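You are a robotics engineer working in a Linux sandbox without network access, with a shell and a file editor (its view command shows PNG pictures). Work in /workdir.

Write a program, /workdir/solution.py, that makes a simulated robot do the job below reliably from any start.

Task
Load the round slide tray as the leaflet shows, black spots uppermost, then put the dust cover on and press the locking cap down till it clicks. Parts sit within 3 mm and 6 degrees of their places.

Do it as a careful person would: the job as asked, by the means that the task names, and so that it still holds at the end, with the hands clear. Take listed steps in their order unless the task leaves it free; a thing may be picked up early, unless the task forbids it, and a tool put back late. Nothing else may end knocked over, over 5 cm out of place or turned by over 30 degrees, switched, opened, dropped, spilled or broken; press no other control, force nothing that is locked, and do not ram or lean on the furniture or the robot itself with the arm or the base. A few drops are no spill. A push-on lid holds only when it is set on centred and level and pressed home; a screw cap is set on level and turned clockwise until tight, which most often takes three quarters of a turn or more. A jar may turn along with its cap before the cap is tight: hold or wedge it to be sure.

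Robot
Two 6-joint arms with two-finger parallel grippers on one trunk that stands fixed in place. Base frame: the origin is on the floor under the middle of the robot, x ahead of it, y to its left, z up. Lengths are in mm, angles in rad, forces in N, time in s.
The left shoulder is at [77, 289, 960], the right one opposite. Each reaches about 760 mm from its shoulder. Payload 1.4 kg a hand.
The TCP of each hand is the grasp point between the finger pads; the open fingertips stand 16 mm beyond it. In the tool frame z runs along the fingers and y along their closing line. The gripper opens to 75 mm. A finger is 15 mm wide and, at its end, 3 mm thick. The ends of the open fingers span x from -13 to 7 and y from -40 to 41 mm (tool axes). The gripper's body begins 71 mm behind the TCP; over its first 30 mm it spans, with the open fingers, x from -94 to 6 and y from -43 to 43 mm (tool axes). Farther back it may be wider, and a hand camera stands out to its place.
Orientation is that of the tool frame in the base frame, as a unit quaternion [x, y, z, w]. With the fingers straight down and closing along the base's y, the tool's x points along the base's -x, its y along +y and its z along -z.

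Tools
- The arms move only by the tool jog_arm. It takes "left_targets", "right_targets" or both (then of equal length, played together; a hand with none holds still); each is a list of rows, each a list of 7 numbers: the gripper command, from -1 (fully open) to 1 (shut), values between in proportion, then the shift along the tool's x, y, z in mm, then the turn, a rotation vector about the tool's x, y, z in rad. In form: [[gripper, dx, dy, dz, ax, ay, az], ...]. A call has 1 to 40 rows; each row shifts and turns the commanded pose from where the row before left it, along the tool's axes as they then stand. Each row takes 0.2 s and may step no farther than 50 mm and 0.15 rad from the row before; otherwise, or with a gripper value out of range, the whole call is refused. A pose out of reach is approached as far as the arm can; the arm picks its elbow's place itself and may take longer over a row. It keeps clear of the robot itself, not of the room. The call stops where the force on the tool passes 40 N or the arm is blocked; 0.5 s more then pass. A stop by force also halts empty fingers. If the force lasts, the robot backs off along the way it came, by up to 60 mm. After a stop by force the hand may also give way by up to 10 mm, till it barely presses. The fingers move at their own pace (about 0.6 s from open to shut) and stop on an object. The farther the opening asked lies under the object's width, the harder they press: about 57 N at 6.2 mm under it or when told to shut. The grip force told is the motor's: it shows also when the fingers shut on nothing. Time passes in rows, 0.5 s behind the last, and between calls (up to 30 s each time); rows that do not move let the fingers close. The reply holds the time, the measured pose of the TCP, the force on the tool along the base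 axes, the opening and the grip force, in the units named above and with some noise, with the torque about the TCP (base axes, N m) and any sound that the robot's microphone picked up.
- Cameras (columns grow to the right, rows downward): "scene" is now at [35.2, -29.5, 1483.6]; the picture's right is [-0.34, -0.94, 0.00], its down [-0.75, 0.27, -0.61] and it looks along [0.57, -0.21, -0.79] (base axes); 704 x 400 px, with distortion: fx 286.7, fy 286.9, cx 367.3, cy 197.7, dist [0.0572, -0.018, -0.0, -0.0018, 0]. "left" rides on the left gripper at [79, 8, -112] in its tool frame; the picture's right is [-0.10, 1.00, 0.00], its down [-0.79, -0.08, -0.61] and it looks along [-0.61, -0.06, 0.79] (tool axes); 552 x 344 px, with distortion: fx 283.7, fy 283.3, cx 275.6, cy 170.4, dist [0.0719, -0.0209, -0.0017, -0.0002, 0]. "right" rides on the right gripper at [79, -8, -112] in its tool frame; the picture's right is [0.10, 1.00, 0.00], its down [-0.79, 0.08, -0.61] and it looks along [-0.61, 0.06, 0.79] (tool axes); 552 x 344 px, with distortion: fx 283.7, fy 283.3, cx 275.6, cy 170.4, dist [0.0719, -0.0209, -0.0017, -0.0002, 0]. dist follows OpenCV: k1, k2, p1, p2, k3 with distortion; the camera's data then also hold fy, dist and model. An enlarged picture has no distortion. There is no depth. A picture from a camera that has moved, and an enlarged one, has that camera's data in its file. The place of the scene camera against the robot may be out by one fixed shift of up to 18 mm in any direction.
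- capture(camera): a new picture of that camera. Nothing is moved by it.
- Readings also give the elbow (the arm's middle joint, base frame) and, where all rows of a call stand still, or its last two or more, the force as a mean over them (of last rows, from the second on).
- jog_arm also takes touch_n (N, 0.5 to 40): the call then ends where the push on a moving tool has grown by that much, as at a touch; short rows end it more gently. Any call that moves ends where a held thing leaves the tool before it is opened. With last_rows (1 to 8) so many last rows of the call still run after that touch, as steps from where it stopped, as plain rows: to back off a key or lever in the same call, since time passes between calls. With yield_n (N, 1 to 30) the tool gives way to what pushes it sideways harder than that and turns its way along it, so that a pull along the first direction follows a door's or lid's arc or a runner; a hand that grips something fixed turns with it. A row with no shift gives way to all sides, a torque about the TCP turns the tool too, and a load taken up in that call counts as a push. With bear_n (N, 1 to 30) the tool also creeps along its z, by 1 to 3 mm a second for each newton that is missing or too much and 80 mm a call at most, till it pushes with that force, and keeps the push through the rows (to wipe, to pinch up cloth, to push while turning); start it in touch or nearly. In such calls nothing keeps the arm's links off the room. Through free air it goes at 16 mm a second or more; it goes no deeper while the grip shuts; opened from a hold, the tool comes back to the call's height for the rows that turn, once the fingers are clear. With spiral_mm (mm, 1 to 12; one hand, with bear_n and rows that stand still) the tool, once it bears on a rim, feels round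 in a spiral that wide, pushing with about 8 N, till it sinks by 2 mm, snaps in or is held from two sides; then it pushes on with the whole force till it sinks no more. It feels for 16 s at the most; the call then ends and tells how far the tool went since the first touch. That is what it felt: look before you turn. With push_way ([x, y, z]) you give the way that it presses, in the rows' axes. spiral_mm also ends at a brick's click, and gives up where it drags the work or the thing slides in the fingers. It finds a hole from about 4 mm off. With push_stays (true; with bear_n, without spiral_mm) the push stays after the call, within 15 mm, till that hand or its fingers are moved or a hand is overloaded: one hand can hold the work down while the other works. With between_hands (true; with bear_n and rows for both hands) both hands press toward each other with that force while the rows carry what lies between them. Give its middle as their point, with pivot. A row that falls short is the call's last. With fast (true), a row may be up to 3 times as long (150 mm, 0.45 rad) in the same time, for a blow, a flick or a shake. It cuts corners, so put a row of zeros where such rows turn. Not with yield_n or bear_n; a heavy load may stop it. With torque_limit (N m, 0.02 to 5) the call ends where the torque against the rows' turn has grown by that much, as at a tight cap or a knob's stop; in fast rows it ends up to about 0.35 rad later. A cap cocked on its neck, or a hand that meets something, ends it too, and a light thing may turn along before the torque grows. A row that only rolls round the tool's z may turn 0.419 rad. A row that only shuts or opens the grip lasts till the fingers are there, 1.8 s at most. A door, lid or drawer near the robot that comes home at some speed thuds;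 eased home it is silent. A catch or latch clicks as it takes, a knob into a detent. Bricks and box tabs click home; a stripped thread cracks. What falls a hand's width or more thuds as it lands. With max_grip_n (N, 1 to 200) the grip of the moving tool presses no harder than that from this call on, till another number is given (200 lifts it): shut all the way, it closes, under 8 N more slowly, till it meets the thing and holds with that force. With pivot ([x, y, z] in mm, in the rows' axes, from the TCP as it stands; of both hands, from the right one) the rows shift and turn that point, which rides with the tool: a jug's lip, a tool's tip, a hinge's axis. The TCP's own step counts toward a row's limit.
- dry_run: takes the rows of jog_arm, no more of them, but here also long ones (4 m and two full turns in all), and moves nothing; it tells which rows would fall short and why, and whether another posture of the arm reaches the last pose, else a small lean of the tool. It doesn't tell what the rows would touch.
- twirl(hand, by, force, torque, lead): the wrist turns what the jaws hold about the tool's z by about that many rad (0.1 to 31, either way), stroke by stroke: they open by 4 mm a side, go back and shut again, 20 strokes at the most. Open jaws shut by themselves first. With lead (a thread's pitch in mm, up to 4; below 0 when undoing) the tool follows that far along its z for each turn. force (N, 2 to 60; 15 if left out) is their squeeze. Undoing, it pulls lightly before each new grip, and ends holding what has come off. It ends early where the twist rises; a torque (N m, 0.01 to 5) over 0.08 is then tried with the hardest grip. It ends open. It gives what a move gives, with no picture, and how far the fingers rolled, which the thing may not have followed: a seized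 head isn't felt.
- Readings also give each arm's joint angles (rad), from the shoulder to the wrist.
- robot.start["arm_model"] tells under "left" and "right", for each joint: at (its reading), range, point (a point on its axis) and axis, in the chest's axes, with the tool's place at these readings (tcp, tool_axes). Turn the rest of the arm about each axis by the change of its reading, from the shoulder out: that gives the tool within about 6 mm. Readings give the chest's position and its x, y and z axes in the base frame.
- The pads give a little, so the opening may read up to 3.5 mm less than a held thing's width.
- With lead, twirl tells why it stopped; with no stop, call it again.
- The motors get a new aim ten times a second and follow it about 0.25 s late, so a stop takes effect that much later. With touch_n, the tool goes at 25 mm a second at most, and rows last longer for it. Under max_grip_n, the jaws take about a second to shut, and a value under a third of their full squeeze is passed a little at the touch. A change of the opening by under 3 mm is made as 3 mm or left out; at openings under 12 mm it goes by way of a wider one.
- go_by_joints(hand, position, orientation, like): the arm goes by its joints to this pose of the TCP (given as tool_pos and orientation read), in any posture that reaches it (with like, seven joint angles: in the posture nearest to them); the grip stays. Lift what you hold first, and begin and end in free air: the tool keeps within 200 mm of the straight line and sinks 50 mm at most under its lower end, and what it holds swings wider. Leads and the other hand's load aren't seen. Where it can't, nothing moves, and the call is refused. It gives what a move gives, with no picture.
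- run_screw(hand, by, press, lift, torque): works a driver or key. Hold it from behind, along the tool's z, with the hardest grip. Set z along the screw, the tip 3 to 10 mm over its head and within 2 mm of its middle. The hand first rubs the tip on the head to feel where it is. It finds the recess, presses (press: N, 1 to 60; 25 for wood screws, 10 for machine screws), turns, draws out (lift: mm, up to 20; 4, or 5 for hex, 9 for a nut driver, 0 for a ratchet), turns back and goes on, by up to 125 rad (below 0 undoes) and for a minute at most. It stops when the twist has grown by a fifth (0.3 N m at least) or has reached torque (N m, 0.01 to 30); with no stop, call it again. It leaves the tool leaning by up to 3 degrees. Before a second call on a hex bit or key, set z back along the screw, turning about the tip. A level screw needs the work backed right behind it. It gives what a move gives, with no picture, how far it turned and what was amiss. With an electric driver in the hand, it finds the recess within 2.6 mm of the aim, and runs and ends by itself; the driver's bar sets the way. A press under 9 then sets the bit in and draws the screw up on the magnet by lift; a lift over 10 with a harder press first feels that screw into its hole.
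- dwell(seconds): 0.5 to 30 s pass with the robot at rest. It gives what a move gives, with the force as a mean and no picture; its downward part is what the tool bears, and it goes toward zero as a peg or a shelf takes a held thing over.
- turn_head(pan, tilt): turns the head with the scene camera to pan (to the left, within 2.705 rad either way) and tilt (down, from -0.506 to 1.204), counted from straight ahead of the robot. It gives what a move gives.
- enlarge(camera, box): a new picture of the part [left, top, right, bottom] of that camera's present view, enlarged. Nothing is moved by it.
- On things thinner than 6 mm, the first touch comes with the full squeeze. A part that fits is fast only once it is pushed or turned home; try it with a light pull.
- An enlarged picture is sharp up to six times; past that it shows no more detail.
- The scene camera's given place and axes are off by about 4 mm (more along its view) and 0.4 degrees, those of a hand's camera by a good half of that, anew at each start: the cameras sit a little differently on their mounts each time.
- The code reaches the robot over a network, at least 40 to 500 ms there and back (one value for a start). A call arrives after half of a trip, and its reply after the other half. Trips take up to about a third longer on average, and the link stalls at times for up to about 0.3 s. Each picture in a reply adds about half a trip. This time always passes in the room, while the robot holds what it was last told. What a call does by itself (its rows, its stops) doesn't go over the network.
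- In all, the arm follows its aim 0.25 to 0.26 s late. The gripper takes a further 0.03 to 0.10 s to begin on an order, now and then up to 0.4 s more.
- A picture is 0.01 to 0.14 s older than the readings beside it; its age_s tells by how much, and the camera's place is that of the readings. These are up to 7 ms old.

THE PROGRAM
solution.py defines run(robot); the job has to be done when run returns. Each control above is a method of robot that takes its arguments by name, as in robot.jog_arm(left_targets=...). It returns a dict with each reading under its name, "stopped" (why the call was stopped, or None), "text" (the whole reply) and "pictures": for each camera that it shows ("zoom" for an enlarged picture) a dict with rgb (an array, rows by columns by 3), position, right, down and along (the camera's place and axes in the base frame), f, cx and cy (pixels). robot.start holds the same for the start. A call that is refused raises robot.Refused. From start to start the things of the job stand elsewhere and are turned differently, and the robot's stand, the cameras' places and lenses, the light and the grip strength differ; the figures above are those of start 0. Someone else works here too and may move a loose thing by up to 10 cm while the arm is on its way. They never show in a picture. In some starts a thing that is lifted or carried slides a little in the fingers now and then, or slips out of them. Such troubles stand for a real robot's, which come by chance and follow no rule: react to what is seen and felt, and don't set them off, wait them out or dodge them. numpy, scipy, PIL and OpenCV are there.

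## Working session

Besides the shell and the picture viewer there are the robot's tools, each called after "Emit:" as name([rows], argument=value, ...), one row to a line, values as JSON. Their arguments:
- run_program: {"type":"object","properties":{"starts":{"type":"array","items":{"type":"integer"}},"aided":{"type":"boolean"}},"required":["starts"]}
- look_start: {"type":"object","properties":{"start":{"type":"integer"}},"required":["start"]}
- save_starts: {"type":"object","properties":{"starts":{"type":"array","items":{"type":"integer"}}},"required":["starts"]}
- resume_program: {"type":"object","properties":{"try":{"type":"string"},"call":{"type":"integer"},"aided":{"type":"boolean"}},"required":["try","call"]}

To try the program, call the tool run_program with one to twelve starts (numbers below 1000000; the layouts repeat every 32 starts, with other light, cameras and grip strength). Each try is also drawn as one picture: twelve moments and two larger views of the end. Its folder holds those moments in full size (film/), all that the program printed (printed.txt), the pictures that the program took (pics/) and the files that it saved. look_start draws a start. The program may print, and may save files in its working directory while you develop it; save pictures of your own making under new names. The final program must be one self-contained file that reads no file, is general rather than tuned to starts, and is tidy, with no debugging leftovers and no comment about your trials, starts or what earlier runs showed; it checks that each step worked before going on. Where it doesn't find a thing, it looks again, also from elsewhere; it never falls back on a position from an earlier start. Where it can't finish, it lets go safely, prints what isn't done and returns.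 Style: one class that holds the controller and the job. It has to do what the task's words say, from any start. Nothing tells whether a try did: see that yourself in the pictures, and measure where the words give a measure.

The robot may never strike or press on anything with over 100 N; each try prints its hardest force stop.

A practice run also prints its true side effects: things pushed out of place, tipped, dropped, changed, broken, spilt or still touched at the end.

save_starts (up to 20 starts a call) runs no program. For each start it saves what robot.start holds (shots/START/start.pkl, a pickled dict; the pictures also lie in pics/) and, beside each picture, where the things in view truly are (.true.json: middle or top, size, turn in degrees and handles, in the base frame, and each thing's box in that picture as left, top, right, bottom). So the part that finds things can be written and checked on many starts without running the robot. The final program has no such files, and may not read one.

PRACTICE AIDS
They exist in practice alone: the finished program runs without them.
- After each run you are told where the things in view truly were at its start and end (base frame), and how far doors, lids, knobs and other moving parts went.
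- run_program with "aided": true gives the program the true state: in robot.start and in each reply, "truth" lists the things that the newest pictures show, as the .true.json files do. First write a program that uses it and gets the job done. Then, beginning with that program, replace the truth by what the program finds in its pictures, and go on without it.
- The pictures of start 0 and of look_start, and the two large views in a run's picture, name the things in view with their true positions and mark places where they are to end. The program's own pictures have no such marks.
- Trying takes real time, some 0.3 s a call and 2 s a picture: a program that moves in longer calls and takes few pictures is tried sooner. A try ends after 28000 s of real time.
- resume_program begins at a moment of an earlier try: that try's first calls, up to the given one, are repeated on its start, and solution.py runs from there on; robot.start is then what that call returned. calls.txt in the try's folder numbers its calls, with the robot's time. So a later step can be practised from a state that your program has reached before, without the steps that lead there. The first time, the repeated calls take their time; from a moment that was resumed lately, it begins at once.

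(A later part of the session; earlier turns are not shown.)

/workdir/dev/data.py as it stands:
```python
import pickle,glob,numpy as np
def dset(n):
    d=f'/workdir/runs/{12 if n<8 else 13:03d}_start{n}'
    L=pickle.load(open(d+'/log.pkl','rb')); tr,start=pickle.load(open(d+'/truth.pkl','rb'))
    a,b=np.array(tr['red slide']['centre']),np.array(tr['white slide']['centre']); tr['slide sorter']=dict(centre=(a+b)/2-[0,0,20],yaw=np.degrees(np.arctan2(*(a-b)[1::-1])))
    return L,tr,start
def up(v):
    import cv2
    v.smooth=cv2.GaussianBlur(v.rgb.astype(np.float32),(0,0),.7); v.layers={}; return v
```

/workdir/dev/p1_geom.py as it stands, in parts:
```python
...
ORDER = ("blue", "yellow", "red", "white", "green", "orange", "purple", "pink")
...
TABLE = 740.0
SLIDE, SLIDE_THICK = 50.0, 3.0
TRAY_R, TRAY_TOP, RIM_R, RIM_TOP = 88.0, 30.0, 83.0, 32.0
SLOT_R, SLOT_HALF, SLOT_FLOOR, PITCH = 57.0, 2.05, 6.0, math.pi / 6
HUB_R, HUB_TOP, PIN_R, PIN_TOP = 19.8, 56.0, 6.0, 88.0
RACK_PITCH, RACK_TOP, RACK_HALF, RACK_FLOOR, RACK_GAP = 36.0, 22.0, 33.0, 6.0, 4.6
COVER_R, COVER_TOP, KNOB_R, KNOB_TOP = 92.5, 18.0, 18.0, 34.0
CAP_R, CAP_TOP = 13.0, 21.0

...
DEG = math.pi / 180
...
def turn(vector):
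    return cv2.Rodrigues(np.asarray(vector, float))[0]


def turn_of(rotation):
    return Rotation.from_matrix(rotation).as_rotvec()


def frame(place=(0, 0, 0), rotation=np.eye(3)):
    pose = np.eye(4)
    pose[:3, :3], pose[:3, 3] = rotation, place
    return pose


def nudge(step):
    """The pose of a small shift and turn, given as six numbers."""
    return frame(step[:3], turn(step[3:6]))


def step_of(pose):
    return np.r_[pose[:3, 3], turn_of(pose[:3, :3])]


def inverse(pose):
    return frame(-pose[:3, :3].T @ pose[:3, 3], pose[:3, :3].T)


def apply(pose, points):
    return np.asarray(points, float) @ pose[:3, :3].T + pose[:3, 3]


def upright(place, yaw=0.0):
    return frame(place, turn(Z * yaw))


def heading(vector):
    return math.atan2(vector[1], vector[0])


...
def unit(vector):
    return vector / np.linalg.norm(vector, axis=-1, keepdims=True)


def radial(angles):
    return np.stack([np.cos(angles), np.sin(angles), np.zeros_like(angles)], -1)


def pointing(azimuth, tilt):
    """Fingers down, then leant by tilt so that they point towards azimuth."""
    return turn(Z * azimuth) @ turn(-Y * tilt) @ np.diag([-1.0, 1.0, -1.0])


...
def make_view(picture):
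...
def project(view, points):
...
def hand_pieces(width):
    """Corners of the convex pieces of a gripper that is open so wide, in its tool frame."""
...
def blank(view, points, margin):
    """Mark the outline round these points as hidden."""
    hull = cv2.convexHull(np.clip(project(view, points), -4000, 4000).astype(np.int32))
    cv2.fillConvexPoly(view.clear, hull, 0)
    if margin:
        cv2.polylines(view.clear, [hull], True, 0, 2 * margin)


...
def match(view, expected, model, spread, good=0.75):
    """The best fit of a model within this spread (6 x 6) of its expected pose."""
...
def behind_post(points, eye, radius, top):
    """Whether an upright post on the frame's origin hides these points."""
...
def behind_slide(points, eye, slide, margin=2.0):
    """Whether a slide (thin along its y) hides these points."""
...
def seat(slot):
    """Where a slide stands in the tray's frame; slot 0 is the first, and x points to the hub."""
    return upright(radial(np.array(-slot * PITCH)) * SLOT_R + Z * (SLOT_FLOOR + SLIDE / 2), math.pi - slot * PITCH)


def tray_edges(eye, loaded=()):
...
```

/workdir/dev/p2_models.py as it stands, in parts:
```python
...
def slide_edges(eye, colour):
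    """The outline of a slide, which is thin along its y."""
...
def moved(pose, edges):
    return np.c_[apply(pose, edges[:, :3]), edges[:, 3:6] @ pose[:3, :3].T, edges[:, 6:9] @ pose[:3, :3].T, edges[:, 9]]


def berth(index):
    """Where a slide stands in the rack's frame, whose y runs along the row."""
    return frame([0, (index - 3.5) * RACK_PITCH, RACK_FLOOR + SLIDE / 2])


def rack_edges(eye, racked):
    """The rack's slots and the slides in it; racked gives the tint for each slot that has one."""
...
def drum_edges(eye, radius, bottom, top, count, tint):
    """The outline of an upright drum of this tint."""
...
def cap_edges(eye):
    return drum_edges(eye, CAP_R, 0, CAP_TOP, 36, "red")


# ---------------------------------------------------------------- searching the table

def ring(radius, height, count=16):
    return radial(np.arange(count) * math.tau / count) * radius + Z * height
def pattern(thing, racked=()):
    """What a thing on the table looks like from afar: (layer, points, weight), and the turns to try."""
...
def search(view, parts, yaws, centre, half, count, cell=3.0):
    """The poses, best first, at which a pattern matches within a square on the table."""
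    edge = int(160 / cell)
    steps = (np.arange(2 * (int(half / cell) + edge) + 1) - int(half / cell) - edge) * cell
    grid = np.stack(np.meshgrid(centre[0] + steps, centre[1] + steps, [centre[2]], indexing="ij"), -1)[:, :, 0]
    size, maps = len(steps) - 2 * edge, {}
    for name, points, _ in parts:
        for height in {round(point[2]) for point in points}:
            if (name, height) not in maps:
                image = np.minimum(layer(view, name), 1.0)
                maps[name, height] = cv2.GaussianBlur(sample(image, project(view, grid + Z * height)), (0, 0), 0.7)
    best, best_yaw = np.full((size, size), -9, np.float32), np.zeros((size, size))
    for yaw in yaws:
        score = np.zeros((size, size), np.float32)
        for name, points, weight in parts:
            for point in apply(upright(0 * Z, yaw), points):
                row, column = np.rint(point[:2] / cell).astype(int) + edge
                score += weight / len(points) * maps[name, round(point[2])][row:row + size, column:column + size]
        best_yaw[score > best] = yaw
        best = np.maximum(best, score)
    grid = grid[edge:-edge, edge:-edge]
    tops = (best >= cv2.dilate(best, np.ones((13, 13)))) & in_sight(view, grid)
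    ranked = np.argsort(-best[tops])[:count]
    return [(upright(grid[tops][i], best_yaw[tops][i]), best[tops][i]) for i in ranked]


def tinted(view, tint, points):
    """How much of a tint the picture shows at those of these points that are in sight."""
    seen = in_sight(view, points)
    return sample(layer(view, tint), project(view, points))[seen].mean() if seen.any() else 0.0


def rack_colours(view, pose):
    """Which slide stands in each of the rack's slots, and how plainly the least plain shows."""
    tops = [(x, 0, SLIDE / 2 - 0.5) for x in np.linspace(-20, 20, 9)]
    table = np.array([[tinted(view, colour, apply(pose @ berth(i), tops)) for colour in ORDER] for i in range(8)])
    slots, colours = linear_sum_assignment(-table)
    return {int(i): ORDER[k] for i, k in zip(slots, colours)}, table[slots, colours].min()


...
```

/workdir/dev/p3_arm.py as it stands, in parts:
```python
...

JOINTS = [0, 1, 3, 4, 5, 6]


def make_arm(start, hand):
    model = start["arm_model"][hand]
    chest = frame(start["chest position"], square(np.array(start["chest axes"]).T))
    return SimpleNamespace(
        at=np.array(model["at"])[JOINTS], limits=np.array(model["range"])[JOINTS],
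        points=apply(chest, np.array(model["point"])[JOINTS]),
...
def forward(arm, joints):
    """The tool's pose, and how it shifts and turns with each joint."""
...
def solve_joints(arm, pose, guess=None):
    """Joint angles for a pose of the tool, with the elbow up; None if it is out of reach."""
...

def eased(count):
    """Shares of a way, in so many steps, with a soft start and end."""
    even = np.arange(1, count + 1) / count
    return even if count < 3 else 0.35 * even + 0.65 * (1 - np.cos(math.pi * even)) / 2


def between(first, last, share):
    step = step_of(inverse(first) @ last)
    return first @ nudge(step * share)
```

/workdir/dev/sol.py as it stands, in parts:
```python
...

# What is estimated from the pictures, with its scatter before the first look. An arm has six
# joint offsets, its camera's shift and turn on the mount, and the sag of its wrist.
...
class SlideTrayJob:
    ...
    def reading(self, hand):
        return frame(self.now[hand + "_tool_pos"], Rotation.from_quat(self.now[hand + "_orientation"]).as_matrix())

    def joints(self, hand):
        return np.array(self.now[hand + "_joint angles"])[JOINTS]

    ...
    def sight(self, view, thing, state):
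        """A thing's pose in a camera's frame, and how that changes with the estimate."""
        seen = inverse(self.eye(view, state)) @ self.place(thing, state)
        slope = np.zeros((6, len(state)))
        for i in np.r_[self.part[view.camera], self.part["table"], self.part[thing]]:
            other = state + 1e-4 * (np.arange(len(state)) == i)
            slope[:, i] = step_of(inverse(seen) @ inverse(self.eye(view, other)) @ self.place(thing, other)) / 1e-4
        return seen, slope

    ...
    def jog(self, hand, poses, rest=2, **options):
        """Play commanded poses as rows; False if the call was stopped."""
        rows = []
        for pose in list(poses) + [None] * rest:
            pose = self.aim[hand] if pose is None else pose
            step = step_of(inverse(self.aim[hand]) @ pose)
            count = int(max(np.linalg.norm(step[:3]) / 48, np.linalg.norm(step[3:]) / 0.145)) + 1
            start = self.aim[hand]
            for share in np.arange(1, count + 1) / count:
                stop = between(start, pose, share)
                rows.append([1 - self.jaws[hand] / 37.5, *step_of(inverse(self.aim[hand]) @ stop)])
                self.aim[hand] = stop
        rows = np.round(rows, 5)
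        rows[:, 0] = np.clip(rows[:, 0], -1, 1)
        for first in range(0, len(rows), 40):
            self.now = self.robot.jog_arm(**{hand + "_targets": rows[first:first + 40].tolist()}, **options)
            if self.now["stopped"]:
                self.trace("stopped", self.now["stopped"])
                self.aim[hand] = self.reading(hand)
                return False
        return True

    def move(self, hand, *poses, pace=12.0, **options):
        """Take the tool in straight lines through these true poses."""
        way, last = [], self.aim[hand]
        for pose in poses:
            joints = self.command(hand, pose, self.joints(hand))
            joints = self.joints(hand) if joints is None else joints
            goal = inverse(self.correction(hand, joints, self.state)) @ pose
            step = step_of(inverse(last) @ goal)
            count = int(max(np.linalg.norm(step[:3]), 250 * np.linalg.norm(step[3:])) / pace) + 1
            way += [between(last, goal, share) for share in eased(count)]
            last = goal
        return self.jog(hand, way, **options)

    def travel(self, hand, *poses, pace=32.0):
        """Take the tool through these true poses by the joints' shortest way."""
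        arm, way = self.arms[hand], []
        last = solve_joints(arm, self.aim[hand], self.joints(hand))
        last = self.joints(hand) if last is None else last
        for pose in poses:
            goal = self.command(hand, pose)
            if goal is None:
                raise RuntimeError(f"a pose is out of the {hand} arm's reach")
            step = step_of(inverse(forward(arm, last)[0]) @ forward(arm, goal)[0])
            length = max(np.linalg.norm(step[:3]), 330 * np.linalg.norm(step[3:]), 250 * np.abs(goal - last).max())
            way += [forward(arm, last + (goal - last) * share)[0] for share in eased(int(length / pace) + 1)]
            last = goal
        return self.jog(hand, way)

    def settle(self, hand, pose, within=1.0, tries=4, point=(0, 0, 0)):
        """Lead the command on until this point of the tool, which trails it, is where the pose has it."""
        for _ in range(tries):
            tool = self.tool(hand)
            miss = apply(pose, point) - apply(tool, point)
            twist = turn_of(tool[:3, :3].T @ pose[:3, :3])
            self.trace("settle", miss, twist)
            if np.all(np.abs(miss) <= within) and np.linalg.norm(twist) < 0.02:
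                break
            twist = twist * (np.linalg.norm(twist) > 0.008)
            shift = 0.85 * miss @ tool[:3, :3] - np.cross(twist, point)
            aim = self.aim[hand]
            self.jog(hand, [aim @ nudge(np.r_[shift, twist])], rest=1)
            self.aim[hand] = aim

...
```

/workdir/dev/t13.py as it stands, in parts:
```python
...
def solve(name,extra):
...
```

View /workdir/pics/a.png

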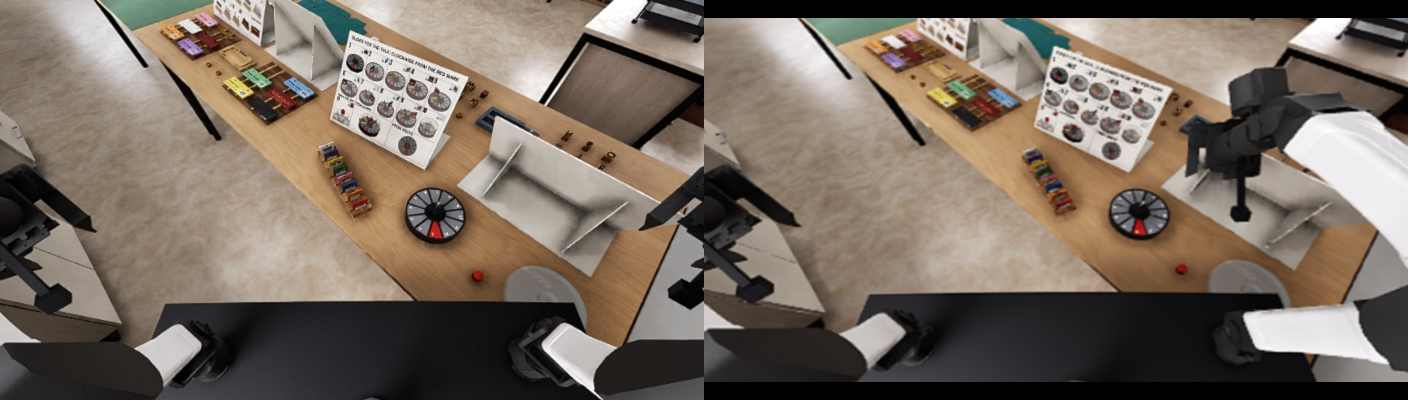

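```bash
cd /workdir/dev; python3 - <<'E'
s=open('p1_geom.py').read()
s=s.replace("COVER_R, COVER_TOP, KNOB_R, KNOB_TOP = 92.5,","COVER_R, COVER_TOP, KNOB_R, KNOB_TOP = 92.2,").replace("CAP_R, CAP_TOP = 13.0, 21.0","CAP_R, CAP_TOP = 12.7, 20.0")
s=s.replace('''def heading(vector):''','''def raised(pose, height):
    return frame(Z * height) @ pose


def backed(pose, length):
    """A tool's pose, drawn back along its fingers."""
    return pose @ frame(-Z * length)


def heading(vector):''')
open('p1_geom.py','w').write(s)
s=open('p2_models.py').read()
s=s.replace('drum_edges(eye, CAP_R, 0, CAP_TOP, 36, "red")','drum_edges(eye, CAP_R, 0.6, CAP_TOP - 0.5, 36, "red")')
s=s.replace('''

# ---------------------------------------------------------------- searching the table''','''

def corners(thing):
    """The corners of a box round a thing, in its frame."""
    x, y, low, high = {"tray": (TRAY_R, TRAY_R, 0, HUB_TOP), "rack": (RACK_HALF, 142, 0, RACK_FLOOR + SLIDE),
                       "cover": (COVER_R, COVER_R, 0, COVER_TOP), "cap": (CAP_R, CAP_R, 0, CAP_TOP)
                       }.get(thing, (SLIDE / 2, SLIDE_THICK / 2, -SLIDE / 2, SLIDE / 2))
    return np.array([(a, b, c) for a in (-x, x) for b in (-y, y) for c in (low, high)])


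# ---------------------------------------------------------------- searching the table''')
open('p2_models.py','w').write(s)
s=open('p3_arm.py').read()
s=s.replace('''JOINTS = [0, 1, 3, 4, 5, 6]
''','''JOINTS = [0, 1, 3, 4, 5, 6]

# Balls (x, y, z, radius) that enclose a hand with its camera and wrist, in the tool frame.
HAND_BALLS = np.array([(-3, 0, 0, 14), (-25, 0, -35, 32), (-44, 0, -85, 56), (-44, 0, -140, 45), (-44, 0, -190, 50),
                       (-44, 0, -240, 50), (35, 0, -120, 22), (79, 0, -112, 20)], float)
# The front corner of the plate that the arms stand on.
PLATE = np.array([152.0, 405.0, 900.0])
''')
open('p3_arm.py','w').write(s)
E
cat > p4_ctrl.py <<'E'


# ---------------------------------------------------------------- controller and job

HANDS = ("left", "right")
OTHER = {"left": "right", "right": "left"}
THINGS = ("tray", "rack", "cover", "cap") + ORDER

# What is estimated for an arm, with its scatter before the first look: the joints' offsets and
# gains, the foot's shift, the camera's shift and turn on its mount, and the tool's play, which
# changes as the arm moves. SAG is how far each joint gives per mm of lever beyond LEVER.
OFFSETS, GAINS, FOOT, MOUNT, PLAY = slice(0, 6), slice(6, 12), slice(12, 15), slice(15, 21), slice(21, 27)
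ARM_DOUBT = np.array([0.015, 0.01, 0.01, 0.03, 0.035, 0.045] + [0.007] * 6 + [8, 5, 2]
                     + [1.7] * 3 + [0.003] * 3 + [0.9] * 3 + [0.003] * 3)
SAG, LEVER = np.array([0, 1.7e-5, 2.1e-5, 5e-5, 0, 0]), np.array([0, 400, 280, 120, 0, 0])
DOUBTS = {"left": ARM_DOUBT, "right": ARM_DOUBT, "scene": [10.0] * 3 + [0.006] * 3, "table": [2.0],
          **{thing: [0.0] * 6 for thing in THINGS}}

# How far a thing may shift and turn in its own frame, by what carries it.
ON_TABLE = np.array([25.0, 25.0, 0, 0, 0, 0.12])
IN_SLOT = np.array([4.0, 0.7, 2.0, 0.03, 0.04, 0.015])
IN_PINCH = np.array([4.0, 0.15, 4.0, 0.006, 0.12, 0.006])
IN_GRIP = np.array([2.5, 2.5, 2.5, 0.04, 0.04, 0])
ON_PIN = np.array([2.0, 2.0, 8.0, 0.04, 0.04, 0])

# The least count and share of edge points that must agree for a thing to count as seen.
SEEN = {"tray": (40, 0.6), "rack": (30, 0.6), "cover": (25, 0.5), "cap": (14, 0.55), **dict.fromkeys(ORDER, (12, 0.5))}

# The point of the tool that takes hold, and the height at which a hand crosses the table.
PINCH = np.array([0.0, 0.0, 11.0])
CROSSING = TABLE + 160


class SlideTrayJob:
    """Keeps an estimate of the arms and the parts, moves the arms by it, and does the job's steps."""

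    def __init__(self, robot):
        self.robot, self.now = robot, robot.start
        self.arms = {hand: make_arm(robot.start, hand) for hand in HANDS}
        self.read = {}
        self.take(robot.start)
        self.aim = dict(self.read)
        self.lead = {hand: np.zeros(6) for hand in HANDS}
        self.jaws = {hand: robot.start[hand + "_width"] for hand in HANDS}
        self.mounts = {hand: inverse(self.read[hand]) @ make_view(robot.start["pictures"][hand]).pose
                       for hand in HANDS}
        ends = np.cumsum([len(doubt) for doubt in DOUBTS.values()])
        self.part = {name: np.arange(end - len(doubt), end) for (name, doubt), end in zip(DOUBTS.items(), ends)}
        self.state = np.zeros(ends[-1])
        self.doubt = np.diag(np.concatenate(list(DOUBTS.values())) ** 2)
        self.carrier, self.rest, self.freedom = {}, {}, {}
        self.racked, self.loaded, self.done = {}, [], []

    # ------------------------------------------------------------ the estimate

    def take(self, reply):
        self.now = reply
        for hand in HANDS:
            rotation = Rotation.from_quat(reply[hand + "_orientation"]).as_matrix()
            self.read[hand] = frame(reply[hand + "_tool_pos"], rotation)

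    def joints(self, hand):
        return np.array(self.now[hand + "_joint angles"])[JOINTS]

    def correction(self, hand, joints, state):
        """Takes a pose of the tool as it is read to where it truly is."""
        arm, values = self.arms[hand], state[self.part[hand]]
        read, slope = forward(arm, joints)
        error = values[OFFSETS] + values[GAINS] * (joints - arm.at) - SAG * (slope[2] + LEVER)
        return frame(values[FOOT]) @ forward(arm, joints + error)[0] @ inverse(read)

    def place(self, thing, state=None):
        """The true pose of a hand, the table or a thing."""
        state = self.state if state is None else state
        values = state[self.part[thing]]
        if thing == "table":
            return frame(Z * (TABLE + values[0]))
        if thing in HANDS:
            return self.correction(thing, self.joints(thing), state) @ self.read[thing] @ nudge(values[PLAY])
        return self.place(self.carrier[thing], state) @ self.rest[thing] @ nudge(values)

    def spot(self, thing):
        return self.place(thing)[:3, 3]

    def held(self, hand):
        return next((thing for thing, carrier in self.carrier.items() if carrier == hand), None)

    def put(self, thing, carrier, pose, freedom, share=1.0, pivot=(0, 0, 0)):
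        """Believe a thing to have this pose on a carrier, to within a share of its freedom about a pivot."""
        if carrier == "table" and thing not in ORDER:
            pose = upright([*pose[:2, 3], self.spot("table")[2]], heading(pose[:3, 0]))
        lever = np.eye(6)
        lever[:3, 3:] = np.cross(pivot, np.eye(3)).T
        self.carrier[thing], self.rest[thing] = carrier, inverse(self.place(carrier)) @ pose
        self.freedom[thing] = lever @ np.diag(freedom ** 2) @ lever.T
        part = self.part[thing]
        self.state[part] = self.doubt[part, :] = self.doubt[:, part] = 0
        self.loosen(thing, share)

    def loosen(self, thing, share):
        """Allow that a thing has moved by this share of its freedom."""
        self.doubt[np.ix_(self.part[thing], self.part[thing])] += self.freedom[thing] * share ** 2

    def forget_play(self, hand, before):
        step = step_of(inverse(before) @ self.read[hand])
        kept = math.exp(-(np.linalg.norm(step[:3]) + 200 * np.linalg.norm(step[3:])) / 200)
        part = self.part[hand][PLAY]
        self.state[part] *= kept
        self.doubt[part, :] *= kept
        self.doubt[:, part] *= kept
        self.doubt[part, part] += (1 - kept ** 2) * ARM_DOUBT[PLAY] ** 2

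    def eye(self, view, state):
        """The true pose of the camera that took the latest picture."""
        values = state[self.part[view.camera]]
        if view.camera == "scene":
            return frame(values[:3]) @ view.read @ frame(rotation=turn(values[3:]))
        return self.place(view.camera, state) @ self.mounts[view.camera] @ nudge(values[MOUNT])

    def sight(self, view, thing, state):
        """A thing's pose in a camera's frame, and how that changes with the estimate."""
        chain = [thing]
        while chain[-1] in self.carrier:
            chain.append(self.carrier[chain[-1]])
        eye, pose = self.eye(view, state), self.place(thing, state)
        slope = np.zeros((6, len(state)))
        for name in {view.camera, *chain}:
            for i in self.part[name]:
                other = state + 1e-4 * (np.arange(len(state)) == i)
                moved_eye = self.eye(view, other) if name == view.camera else eye
                moved_pose = self.place(thing, other) if name in chain else pose
                slope[:, i] = step_of(inverse(pose) @ eye @ inverse(moved_eye) @ moved_pose) / 1e-4
        return inverse(eye) @ pose, slope

    def learn(self, view, thing, fit):
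        """Work a fit into the estimate by an iterated Kalman step; a large surprise means the thing has moved."""
        measured = inverse(view.pose) @ fit.pose
        noise = np.diag([0.8 if view.camera == "scene" else 0.25] * 3 + [0.002 if thing == "tray" else 0.006] * 3) ** 2
        state = self.state
        for _ in range(2):
            seen, slope = self.sight(view, thing, state)
            miss = step_of(inverse(seen) @ measured) + slope @ (state - self.state)
            for share in (0, 0.3, 1, 3) if state is self.state else (0,):
                self.loosen(thing, share)
                trust = np.linalg.solve(np.eye(6) + fit.firmness @ (slope @ self.doubt @ slope.T + noise), fit.firmness)
                self.trace("surprise", share, miss @ trust @ miss)
                if miss @ trust @ miss < 20:
                    break
            gain = self.doubt @ slope.T @ trust
            state = self.state + gain @ miss
        self.state = state
        self.doubt = self.doubt - gain @ slope @ self.doubt
        self.doubt = (self.doubt + self.doubt.T) / 2
        view.pose = self.eye(view, state)

    def trace(self, *args):
        pass

    # ------------------------------------------------------------ looking

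    def picture(self, camera, box=None):
        if box is None:
            view = make_view(self.robot.capture(camera=camera)["pictures"][camera])
        else:
            view = make_view(self.robot.enlarge(camera=camera, box=box)["pictures"]["zoom"])
        view.camera, view.read = camera, view.pose
        if camera in HANDS:
            self.read[camera] = view.read @ inverse(self.mounts[camera])
        view.pose = self.eye(view, self.state)
        self.mask(view)
        return view

    def close_up(self, view, points, margin):
        """A new picture of the part of an earlier view that holds these points, no finer than the models."""
        if view.camera in HANDS:
            view.pose = self.eye(view, self.state)
        size, pixels = np.array(view.clear.shape[::-1]), project(view, points)
        scale = view.f[0] / np.linalg.norm(points.mean(0) - view.pose[:3, 3])
        share = max(((np.ptp(pixels, axis=0) + 2 * margin * scale) / size).max(), 0.4 * scale, 1 / 6)
        if share > 0.75:
            return self.picture(view.camera)
        corner = np.clip((pixels.min(0) + pixels.max(0) - share * size) / 2, 0, size * (1 - share))
        return self.picture(view.camera, np.r_[corner, corner + share * size].astype(int).tolist())

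    def mask(self, view, sought=None):
        """Mark what the hands and their loads hide in a picture."""
        view.clear[:] = 1
        for hand in HANDS:
            load, tool = self.held(hand), self.place(hand)
            pieces = [apply(tool, piece) for piece in hand_pieces(max(self.now[hand + "_width"], 3.0))]
            if load and load == sought and hand == view.camera and load != "cover":
                pieces = []
            if load not in (None, sought, "cover"):
                pieces.append(apply(self.place(load), corners(load)))
            for piece in pieces:
                if apply(inverse(view.pose), piece)[:, 2].min() > 5:
                    blank(view, piece, 5 if hand == view.camera else 3)

    def outline(self, view, thing):
        """A thing's edge model, less what other things hide."""
        if thing not in ORDER:
            return {"tray": lambda eye: tray_edges(eye, self.loaded), "rack": lambda eye: rack_edges(eye, self.racked),
                    "cover": cover_edges, "cap": cap_edges}[thing]
        back = inverse(self.place(thing))
        others = [back @ self.place(colour) for colour in ORDER if colour != thing]
        to_tray, to_rack = (inverse(back @ self.place(name)) for name in ("tray", "rack"))
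        to_tool = inverse(back @ self.place(view.camera)) if self.carrier[thing] == view.camera else None

        def model(eye):
            edges = slide_edges(eye, thing)
            points = edges[:, :3]
            hidden = (np.abs(apply(to_rack, points)) < [RACK_HALF + 2, 145, RACK_TOP + 2]).all(1)
            for radius, top in ((TRAY_R, RIM_TOP + 1), (HUB_R + 1, HUB_TOP + 1), (PIN_R + 1, PIN_TOP + 1)):
                hidden |= behind_post(apply(to_tray, points), apply(to_tray, eye), radius, top)
            for other in others:
                hidden |= behind_slide(points, eye, other, 1.0)
            if to_tool is not None:
                hidden |= (apply(to_tool, points) @ [0.6, 0, 0.8]) < 12
            return edges[~hidden]
        return model

    def measure(self, view, thing):
        """Fit a thing to a picture near where it is believed to be; False if it isn't seen there."""
        self.mask(view, thing)
        model, (_, slope) = self.outline(view, thing), self.sight(view, thing, self.state)
        spread = slope @ self.doubt @ slope.T + self.freedom[thing] / 2 + np.diag([0.6] * 3 + [0.004] * 3) ** 2
        fit = match(view, self.place(thing), model, spread)
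        self.trace("fit", view, thing, fit, model)
        if fit.agree < SEEN[thing][0] or fit.share < SEEN[thing][1]:
            return False
        if thing == "tray" and "cover" not in self.done:
            steps = tray_steps(view, fit.pose, self.loaded)
            if steps:
                self.trace("steps", steps)
                fit = match(view, fit.pose @ upright(0 * Z, steps * PITCH), model, spread)
                self.put(thing, "table", fit.pose, ON_TABLE)
                if fit.share < SEEN[thing][1]:
                    return False
        self.learn(view, thing, fit)
        return True

    def look(self, hand, *things):
        """Measure these things in one picture of a hand's camera, up to the first that isn't seen."""
        points = np.vstack([apply(self.place(thing), corners(thing)) for thing in things])
        view = self.close_up(self.lens[hand], points, 25)
        return all(self.measure(view, thing) for thing in things)

    def seek(self, thing, view, centre, half):
        """Search a square of the table in a picture, and check the likely places in close-ups."""
        parts, yaws = pattern(thing, self.racked)
        taken = [self.spot(name) for name in ("tray", "cover") if name in self.carrier and name != thing]
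        for guess in search(view, parts, yaws, centre, half, 5):
            if any(np.linalg.norm((guess[:3, 3] - spot)[:2]) < TRAY_R for spot in taken):
                continue
            close = self.close_up(view, apply(guess, corners(thing)), 70)
            for pose in search(close, parts, yaws, guess[:3, 3], 50, 3, 2.0):
                for yaw in (0, 10, -10) if thing == "tray" else (0,):
                    saved = self.state.copy(), self.doubt.copy()
                    self.put(thing, "table", pose @ upright(0 * Z, yaw * DEG), ON_TABLE, 0.3)
                    if self.measure(close, thing) and (thing != "rack" or self.sort_rack(close)):
                        return True
                    self.state, self.doubt = saved
                    close.pose = self.eye(close, self.state)
        return False

    def sort_rack(self, view):
        """Tell the slides in the rack apart, or check those that are known."""
        rack = self.place("rack")
        if "any" not in self.racked.values():
            return all(slide_shows(view, rack @ berth(i), colour) > 0.3 for i, colour in self.racked.items())
        table = np.array([[slide_shows(view, rack @ berth(i), colour) for colour in ORDER] for i in range(8)])
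        slots, colours = linear_sum_assignment(-table)
        if table[slots, colours].min() < 0.3:
            return False
        self.racked = {int(i): ORDER[k] for i, k in zip(slots, colours)}
        for i, colour in self.racked.items():
            self.put(colour, "rack", rack @ berth(i), IN_SLOT, 0.4)
        return True

    def find(self, thing):
        """Find a thing on the table with the scene camera, or failing that with the hands' cameras."""
        self.trace("find", thing)
        centre, half = (self.spot(thing), 200) if thing in self.carrier else (np.array([450, 0, TABLE]), 640)
        centre = np.r_[centre[:2], TABLE]
        self.park()
        for pan, tilt in ((0.0, 1.0), (-0.5, 1.1), (0.5, 1.1)):
            self.take(self.robot.turn_head(pan=pan, tilt=tilt))
            if self.seek(thing, self.picture("scene"), centre, half):
                return
        for hand in HANDS:
            foot = self.arms[hand].points[0]
            for point in (centre, np.r_[foot[:2] + [380, 0], TABLE], np.r_[foot[:2] * [1, 1.4] + [160, 0], TABLE]):
                pose = self.viewpoint(hand, point, 400)
                if pose is not None:
                    self.reach(hand, pose)
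                    if self.seek(thing, self.picture(hand), centre, half):
                        return
            self.park(hand)
        raise RuntimeError(f"the {thing} was not found")

    def inspect(self, hand, thing, swing=0.0, tilt=20 * DEG, distance=260):
        """Measure a thing on the table with a hand's camera, finding it anew if it has been moved."""
        for _ in range(3):
            pose = self.viewpoint(hand, self.spot(thing) + Z * 20, distance, swing, tilt)
            if pose is None:
                raise RuntimeError(f"the {hand} hand can't get a view of the {thing}")
            self.reach(hand, pose)
            if self.look(hand, thing):
                return
            self.find(thing)
        raise RuntimeError(f"the {thing} could not be measured")

    # ------------------------------------------------------------ choosing poses

    def command(self, hand, pose, guess=None):
        """The pose to read and the joint angles at which the tool truly has this pose; no angles if out of reach."""
        joints = solve_joints(self.arms[hand], pose, guess)
        if joints is None:
            return inverse(self.correction(hand, self.joints(hand), self.state)) @ pose, None
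        read = inverse(self.correction(hand, joints, self.state)) @ pose
        return read, solve_joints(self.arms[hand], read, joints)

    def reachable(self, hand, *poses, slack=0.1):
        """Whether the arm has these poses with this slack (rad) in its joints, clear of the table and the robot."""
        arm = self.arms[hand]
        for pose in poses:
            balls, radii = apply(pose, HAND_BALLS[:, :3]), HAND_BALLS[:, 3]
            to_plate = np.linalg.norm(np.maximum(np.abs(balls) - PLATE, 0), axis=1)
            to_foot = np.linalg.norm((balls - arm.points[0])[:, :2], axis=1) - 65
            if (np.minimum(to_plate, to_foot) - radii).min() < 12 or (balls[1:, 2] - radii[1:]).min() < TABLE + 6:
                return False
        for pose in poses:
            joints = self.command(hand, pose)[1]
            if joints is None or min((joints - arm.limits[:, 0]).min(), (arm.limits[:, 1] - joints).min(),
                                     (joints[2] - 0.35) / 2) < slack:
                return False
        return True

    def bearing(self, hand, point):
        return heading(point - self.arms[hand].points[0])

    def viewpoint(self, hand, point, distance, swing=0.0, tilt=20 * DEG, apart_from=None):
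        """A pose within reach whose camera has this point in the clear part of its picture, or None."""
        mount = self.mounts[hand]
        target = apply(mount, unit(np.array([0, -0.3, 1])) * distance)
        ways = [(a, b) for a in np.arange(-90, 91, 15) * DEG for b in np.arange(-30, 51, 10) * DEG]
        for other_swing, other_tilt in sorted(ways, key=lambda way: abs(way[0] - swing) + 1.2 * abs(way[1] - tilt)):
            rotation = pointing(self.bearing(hand, point) + other_swing, other_tilt)
            pose = frame(point - rotation @ target, rotation)
            if pose[2, 3] > TABLE + 95 and (apart_from is None or hand_gap(pose, apart_from) > 45):
                if self.reachable(hand, pose):
                    return pose
        return None

    # ------------------------------------------------------------ moving

    def jog(self, hand, poses, rest=2, **options):
        """Play commanded poses as rows; False if the call was stopped."""
        rows, before = [], self.read[hand]
        for pose in list(poses) + [None] * rest:
            start = self.aim[hand]
            pose = start if pose is None else pose
            step = step_of(inverse(start) @ pose)
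            count = int(max(np.linalg.norm(step[:3]) / 48, np.linalg.norm(step[3:]) / 0.145)) + 1
            for share in np.arange(1, count + 1) / count:
                stop = between(start, pose, share)
                rows.append([np.clip(1 - self.jaws[hand] / 37.5, -1, 1), *step_of(inverse(self.aim[hand]) @ stop)])
                self.aim[hand] = stop
        for first in range(0, len(rows), 40):
            self.take(self.robot.jog_arm(**{hand + "_targets": np.round(rows[first:first + 40], 6).tolist()}, **options))
            if self.now["stopped"]:
                self.trace("stopped", self.now["stopped"])
                self.aim[hand], self.lead[hand] = self.read[hand], np.zeros(6)
                break
        self.forget_play(hand, before)
        return not self.now["stopped"]

    def move(self, hand, *poses, pace=12.0, **options):
        """Take the tool in straight lines through these true poses."""
        way, last, lead = [], self.aim[hand], self.lead[hand]
        for pose in poses:
            goal = frame(lead[:3]) @ self.command(hand, pose, self.joints(hand))[0] @ frame(rotation=turn(lead[3:]))
            step = step_of(inverse(last) @ goal)
            count = int(max(np.linalg.norm(step[:3]), 250 * np.linalg.norm(step[3:])) / pace) + 1
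            way += [between(last, goal, share) for share in eased(count)]
            last = goal
        return self.jog(hand, way, **options)

    def reach(self, hand, pose, pace=32.0):
        """Cross the table to a true pose: up, over by the joints' way, and down."""
        arm, here = self.arms[hand], self.place(hand)
        stops = [pose]
        if np.linalg.norm((pose - here)[:2, 3]) > 40:
            first, last = (raised(end, max(0, CROSSING - end[2, 3])) for end in (here, pose))
            middle = between(first, last, 0.5)
            stops = [stop for stop in (first, middle, last) if self.reachable(hand, stop, slack=0.03)] + stops
        joints = [solve_joints(arm, self.aim[hand], self.joints(hand))] + [self.command(hand, stop)[1] for stop in stops]
        if joints[-1] is None:
            raise RuntimeError(f"a pose is out of the {hand} arm's reach")
        joints = np.array([self.joints(hand) if angles is None else angles for angles in joints])
        steps = [step_of(inverse(forward(arm, a)[0]) @ forward(arm, b)[0]) for a, b in zip(joints, joints[1:])]
        lengths = [max(np.linalg.norm(step[:3]), 330 * np.linalg.norm(step[3:]), 0.01) for step in steps]
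        marks = np.r_[0, np.cumsum(np.maximum(lengths, 250 * np.abs(np.diff(joints, axis=0)).max(1)))]
        way = [forward(arm, [np.interp(share * marks[-1], marks, column) for column in joints.T])[0]
               for share in eased(int(marks[-1] / pace) + 1)]
        self.lead[hand] = np.zeros(6)
        return self.jog(hand, way, rest=3)

    def settle(self, hand, pose, within, point=PINCH, tries=4):
        """Lead the command on until this point of the tool, which trails it, is where the pose has it.

        within gives the tolerances across the fingers, along their closing line and in height.
        """
        across = unit(np.cross(pose[:3, 1], Z))
        axes = np.array([across, np.cross(Z, across), Z])
        for attempt in range(tries + 1):
            tool = self.place(hand)
            miss = apply(pose, point) - apply(tool, point)
            twist = turn_of(tool[:3, :3].T @ pose[:3, :3])
            self.trace("settle", axes @ miss, twist)
            if np.all(np.abs(axes @ miss) <= within) and np.linalg.norm(twist) < 0.02:
                return True
            if attempt < tries:
                twist = 0.85 * twist * (np.linalg.norm(twist) > 0.008)
                step = np.r_[0.85 * np.clip(miss, -8, 8) - tool[:3, :3] @ np.cross(twist, point), twist]
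                self.lead[hand] = self.lead[hand] + step
                self.jog(hand, [frame(step[:3]) @ self.aim[hand] @ frame(rotation=turn(twist))], rest=1)
        return False

    def grip(self, hand, width, force=200):
        self.jaws[hand] = width
        self.jog(hand, [], rest=1, max_grip_n=force)
        return self.now[hand + "_width"]

    def park(self, *hands):
        """Take hands (by default both) up and aside, out of the scene camera's way."""
        for hand in hands or HANDS:
            azimuth = (50 if hand == "left" else -50) * DEG
            foot = self.arms[hand].points[0] * [1, 1, 0]
            pose = frame(foot + 230 * radial(np.array(azimuth)) + Z * (TABLE + 330), pointing(azimuth, 30 * DEG))
            if np.linalg.norm(self.spot(hand) - pose[:3, 3]) > 25:
                self.reach(hand, pose)
E
python3 - <<'E'
s=open('p4_ctrl.py').read()
s=s.replace('''        self.mounts = {hand: inverse(self.read[hand]) @ make_view(robot.start["pictures"][hand]).pose
                       for hand in HANDS}
''','''        self.lens = {hand: make_view(robot.start["pictures"][hand]) for hand in HANDS}
        self.mounts = {hand: inverse(self.read[hand]) @ self.lens[hand].pose for hand in HANDS}
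        for hand in HANDS:
            self.lens[hand].camera = hand
''')
open('p4_ctrl.py','w').write(s)
s=open('p3_arm.py').read()
s=s.replace('''def eased(count):''','''def hand_gap(first, second):
    """The free space between two hands with these poses."""
    apart = np.linalg.norm(apply(first, HAND_BALLS[:, :3])[:, None] - apply(second, HAND_BALLS[:, :3]), axis=2)
    return (apart - HAND_BALLS[:, 3:] - HAND_BALLS[:, 3]).min()


def taking(point, azimuth, tilt):
    """The pose of a tool that takes hold at this point."""
    return frame(point, pointing(azimuth, tilt)) @ frame(-PINCH)


def eased(count):''').replace('''# Balls (x''','''# The point of the tool that takes hold.
PINCH = np.array([0.0, 0.0, 11.0])
# Balls (x''')
open('p3_arm.py','w').write(s)
s=open('p4_ctrl.py').read()
s=s.replace('''# The point of the tool that takes hold, and the height at which a hand crosses the table.
PINCH = np.array([0.0, 0.0, 11.0])
''','''# The height at which a hand crosses the table.
''')
open('p4_ctrl.py','w').write(s)
s=open('p2_models.py').read()
s=s.replace('''    ranked = np.argsort(-best[tops])[:count]
    return [(upright(grid[tops][i], best_yaw[tops][i]), best[tops][i]) for i in ranked]''','''    return [upright(grid[tops][i], best_yaw[tops][i]) for i in np.argsort(-best[tops])[:count]]''')
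a=s.index('def rack_colours')
s=s[:a]+'''def slide_shows(view, pose, colour):
    """How much of its colour a slide with this pose shows along its top."""
    return tinted(view, colour, apply(pose, [(x, 0, SLIDE / 2 - 0.7) for x in np.linspace(-20, 20, 9)]))


def tray_steps(view, pose, loaded):
    """By how many slots this pose of the tray must be turned to have the red mark and the slides right."""
    mark = np.vstack([radial(np.array([0.3, 0.5, 0.7]) * PITCH) * r for r in (48, 56, 64)]) + Z * TRAY_TOP
    scores = []
    for steps in range(12):
        trial = pose @ upright(0 * Z, steps * PITCH)
        eye, points = apply(inverse(trial), view.pose[:3, 3]), mark
        for slot in loaded:
            points = points[~behind_slide(points, eye, seat(slot))]
        scores.append(tinted(view, "red", apply(trial, points)) * len(points) / 4.5 + 0.7 * (steps == 0)
                      + sum(slide_shows(view, trial @ seat(slot), ORDER[slot]) for slot in loaded))
    return int(np.argmax(scores))
'''
open('p2_models.py','w').write(s)
E
```

```text
(no output)
```

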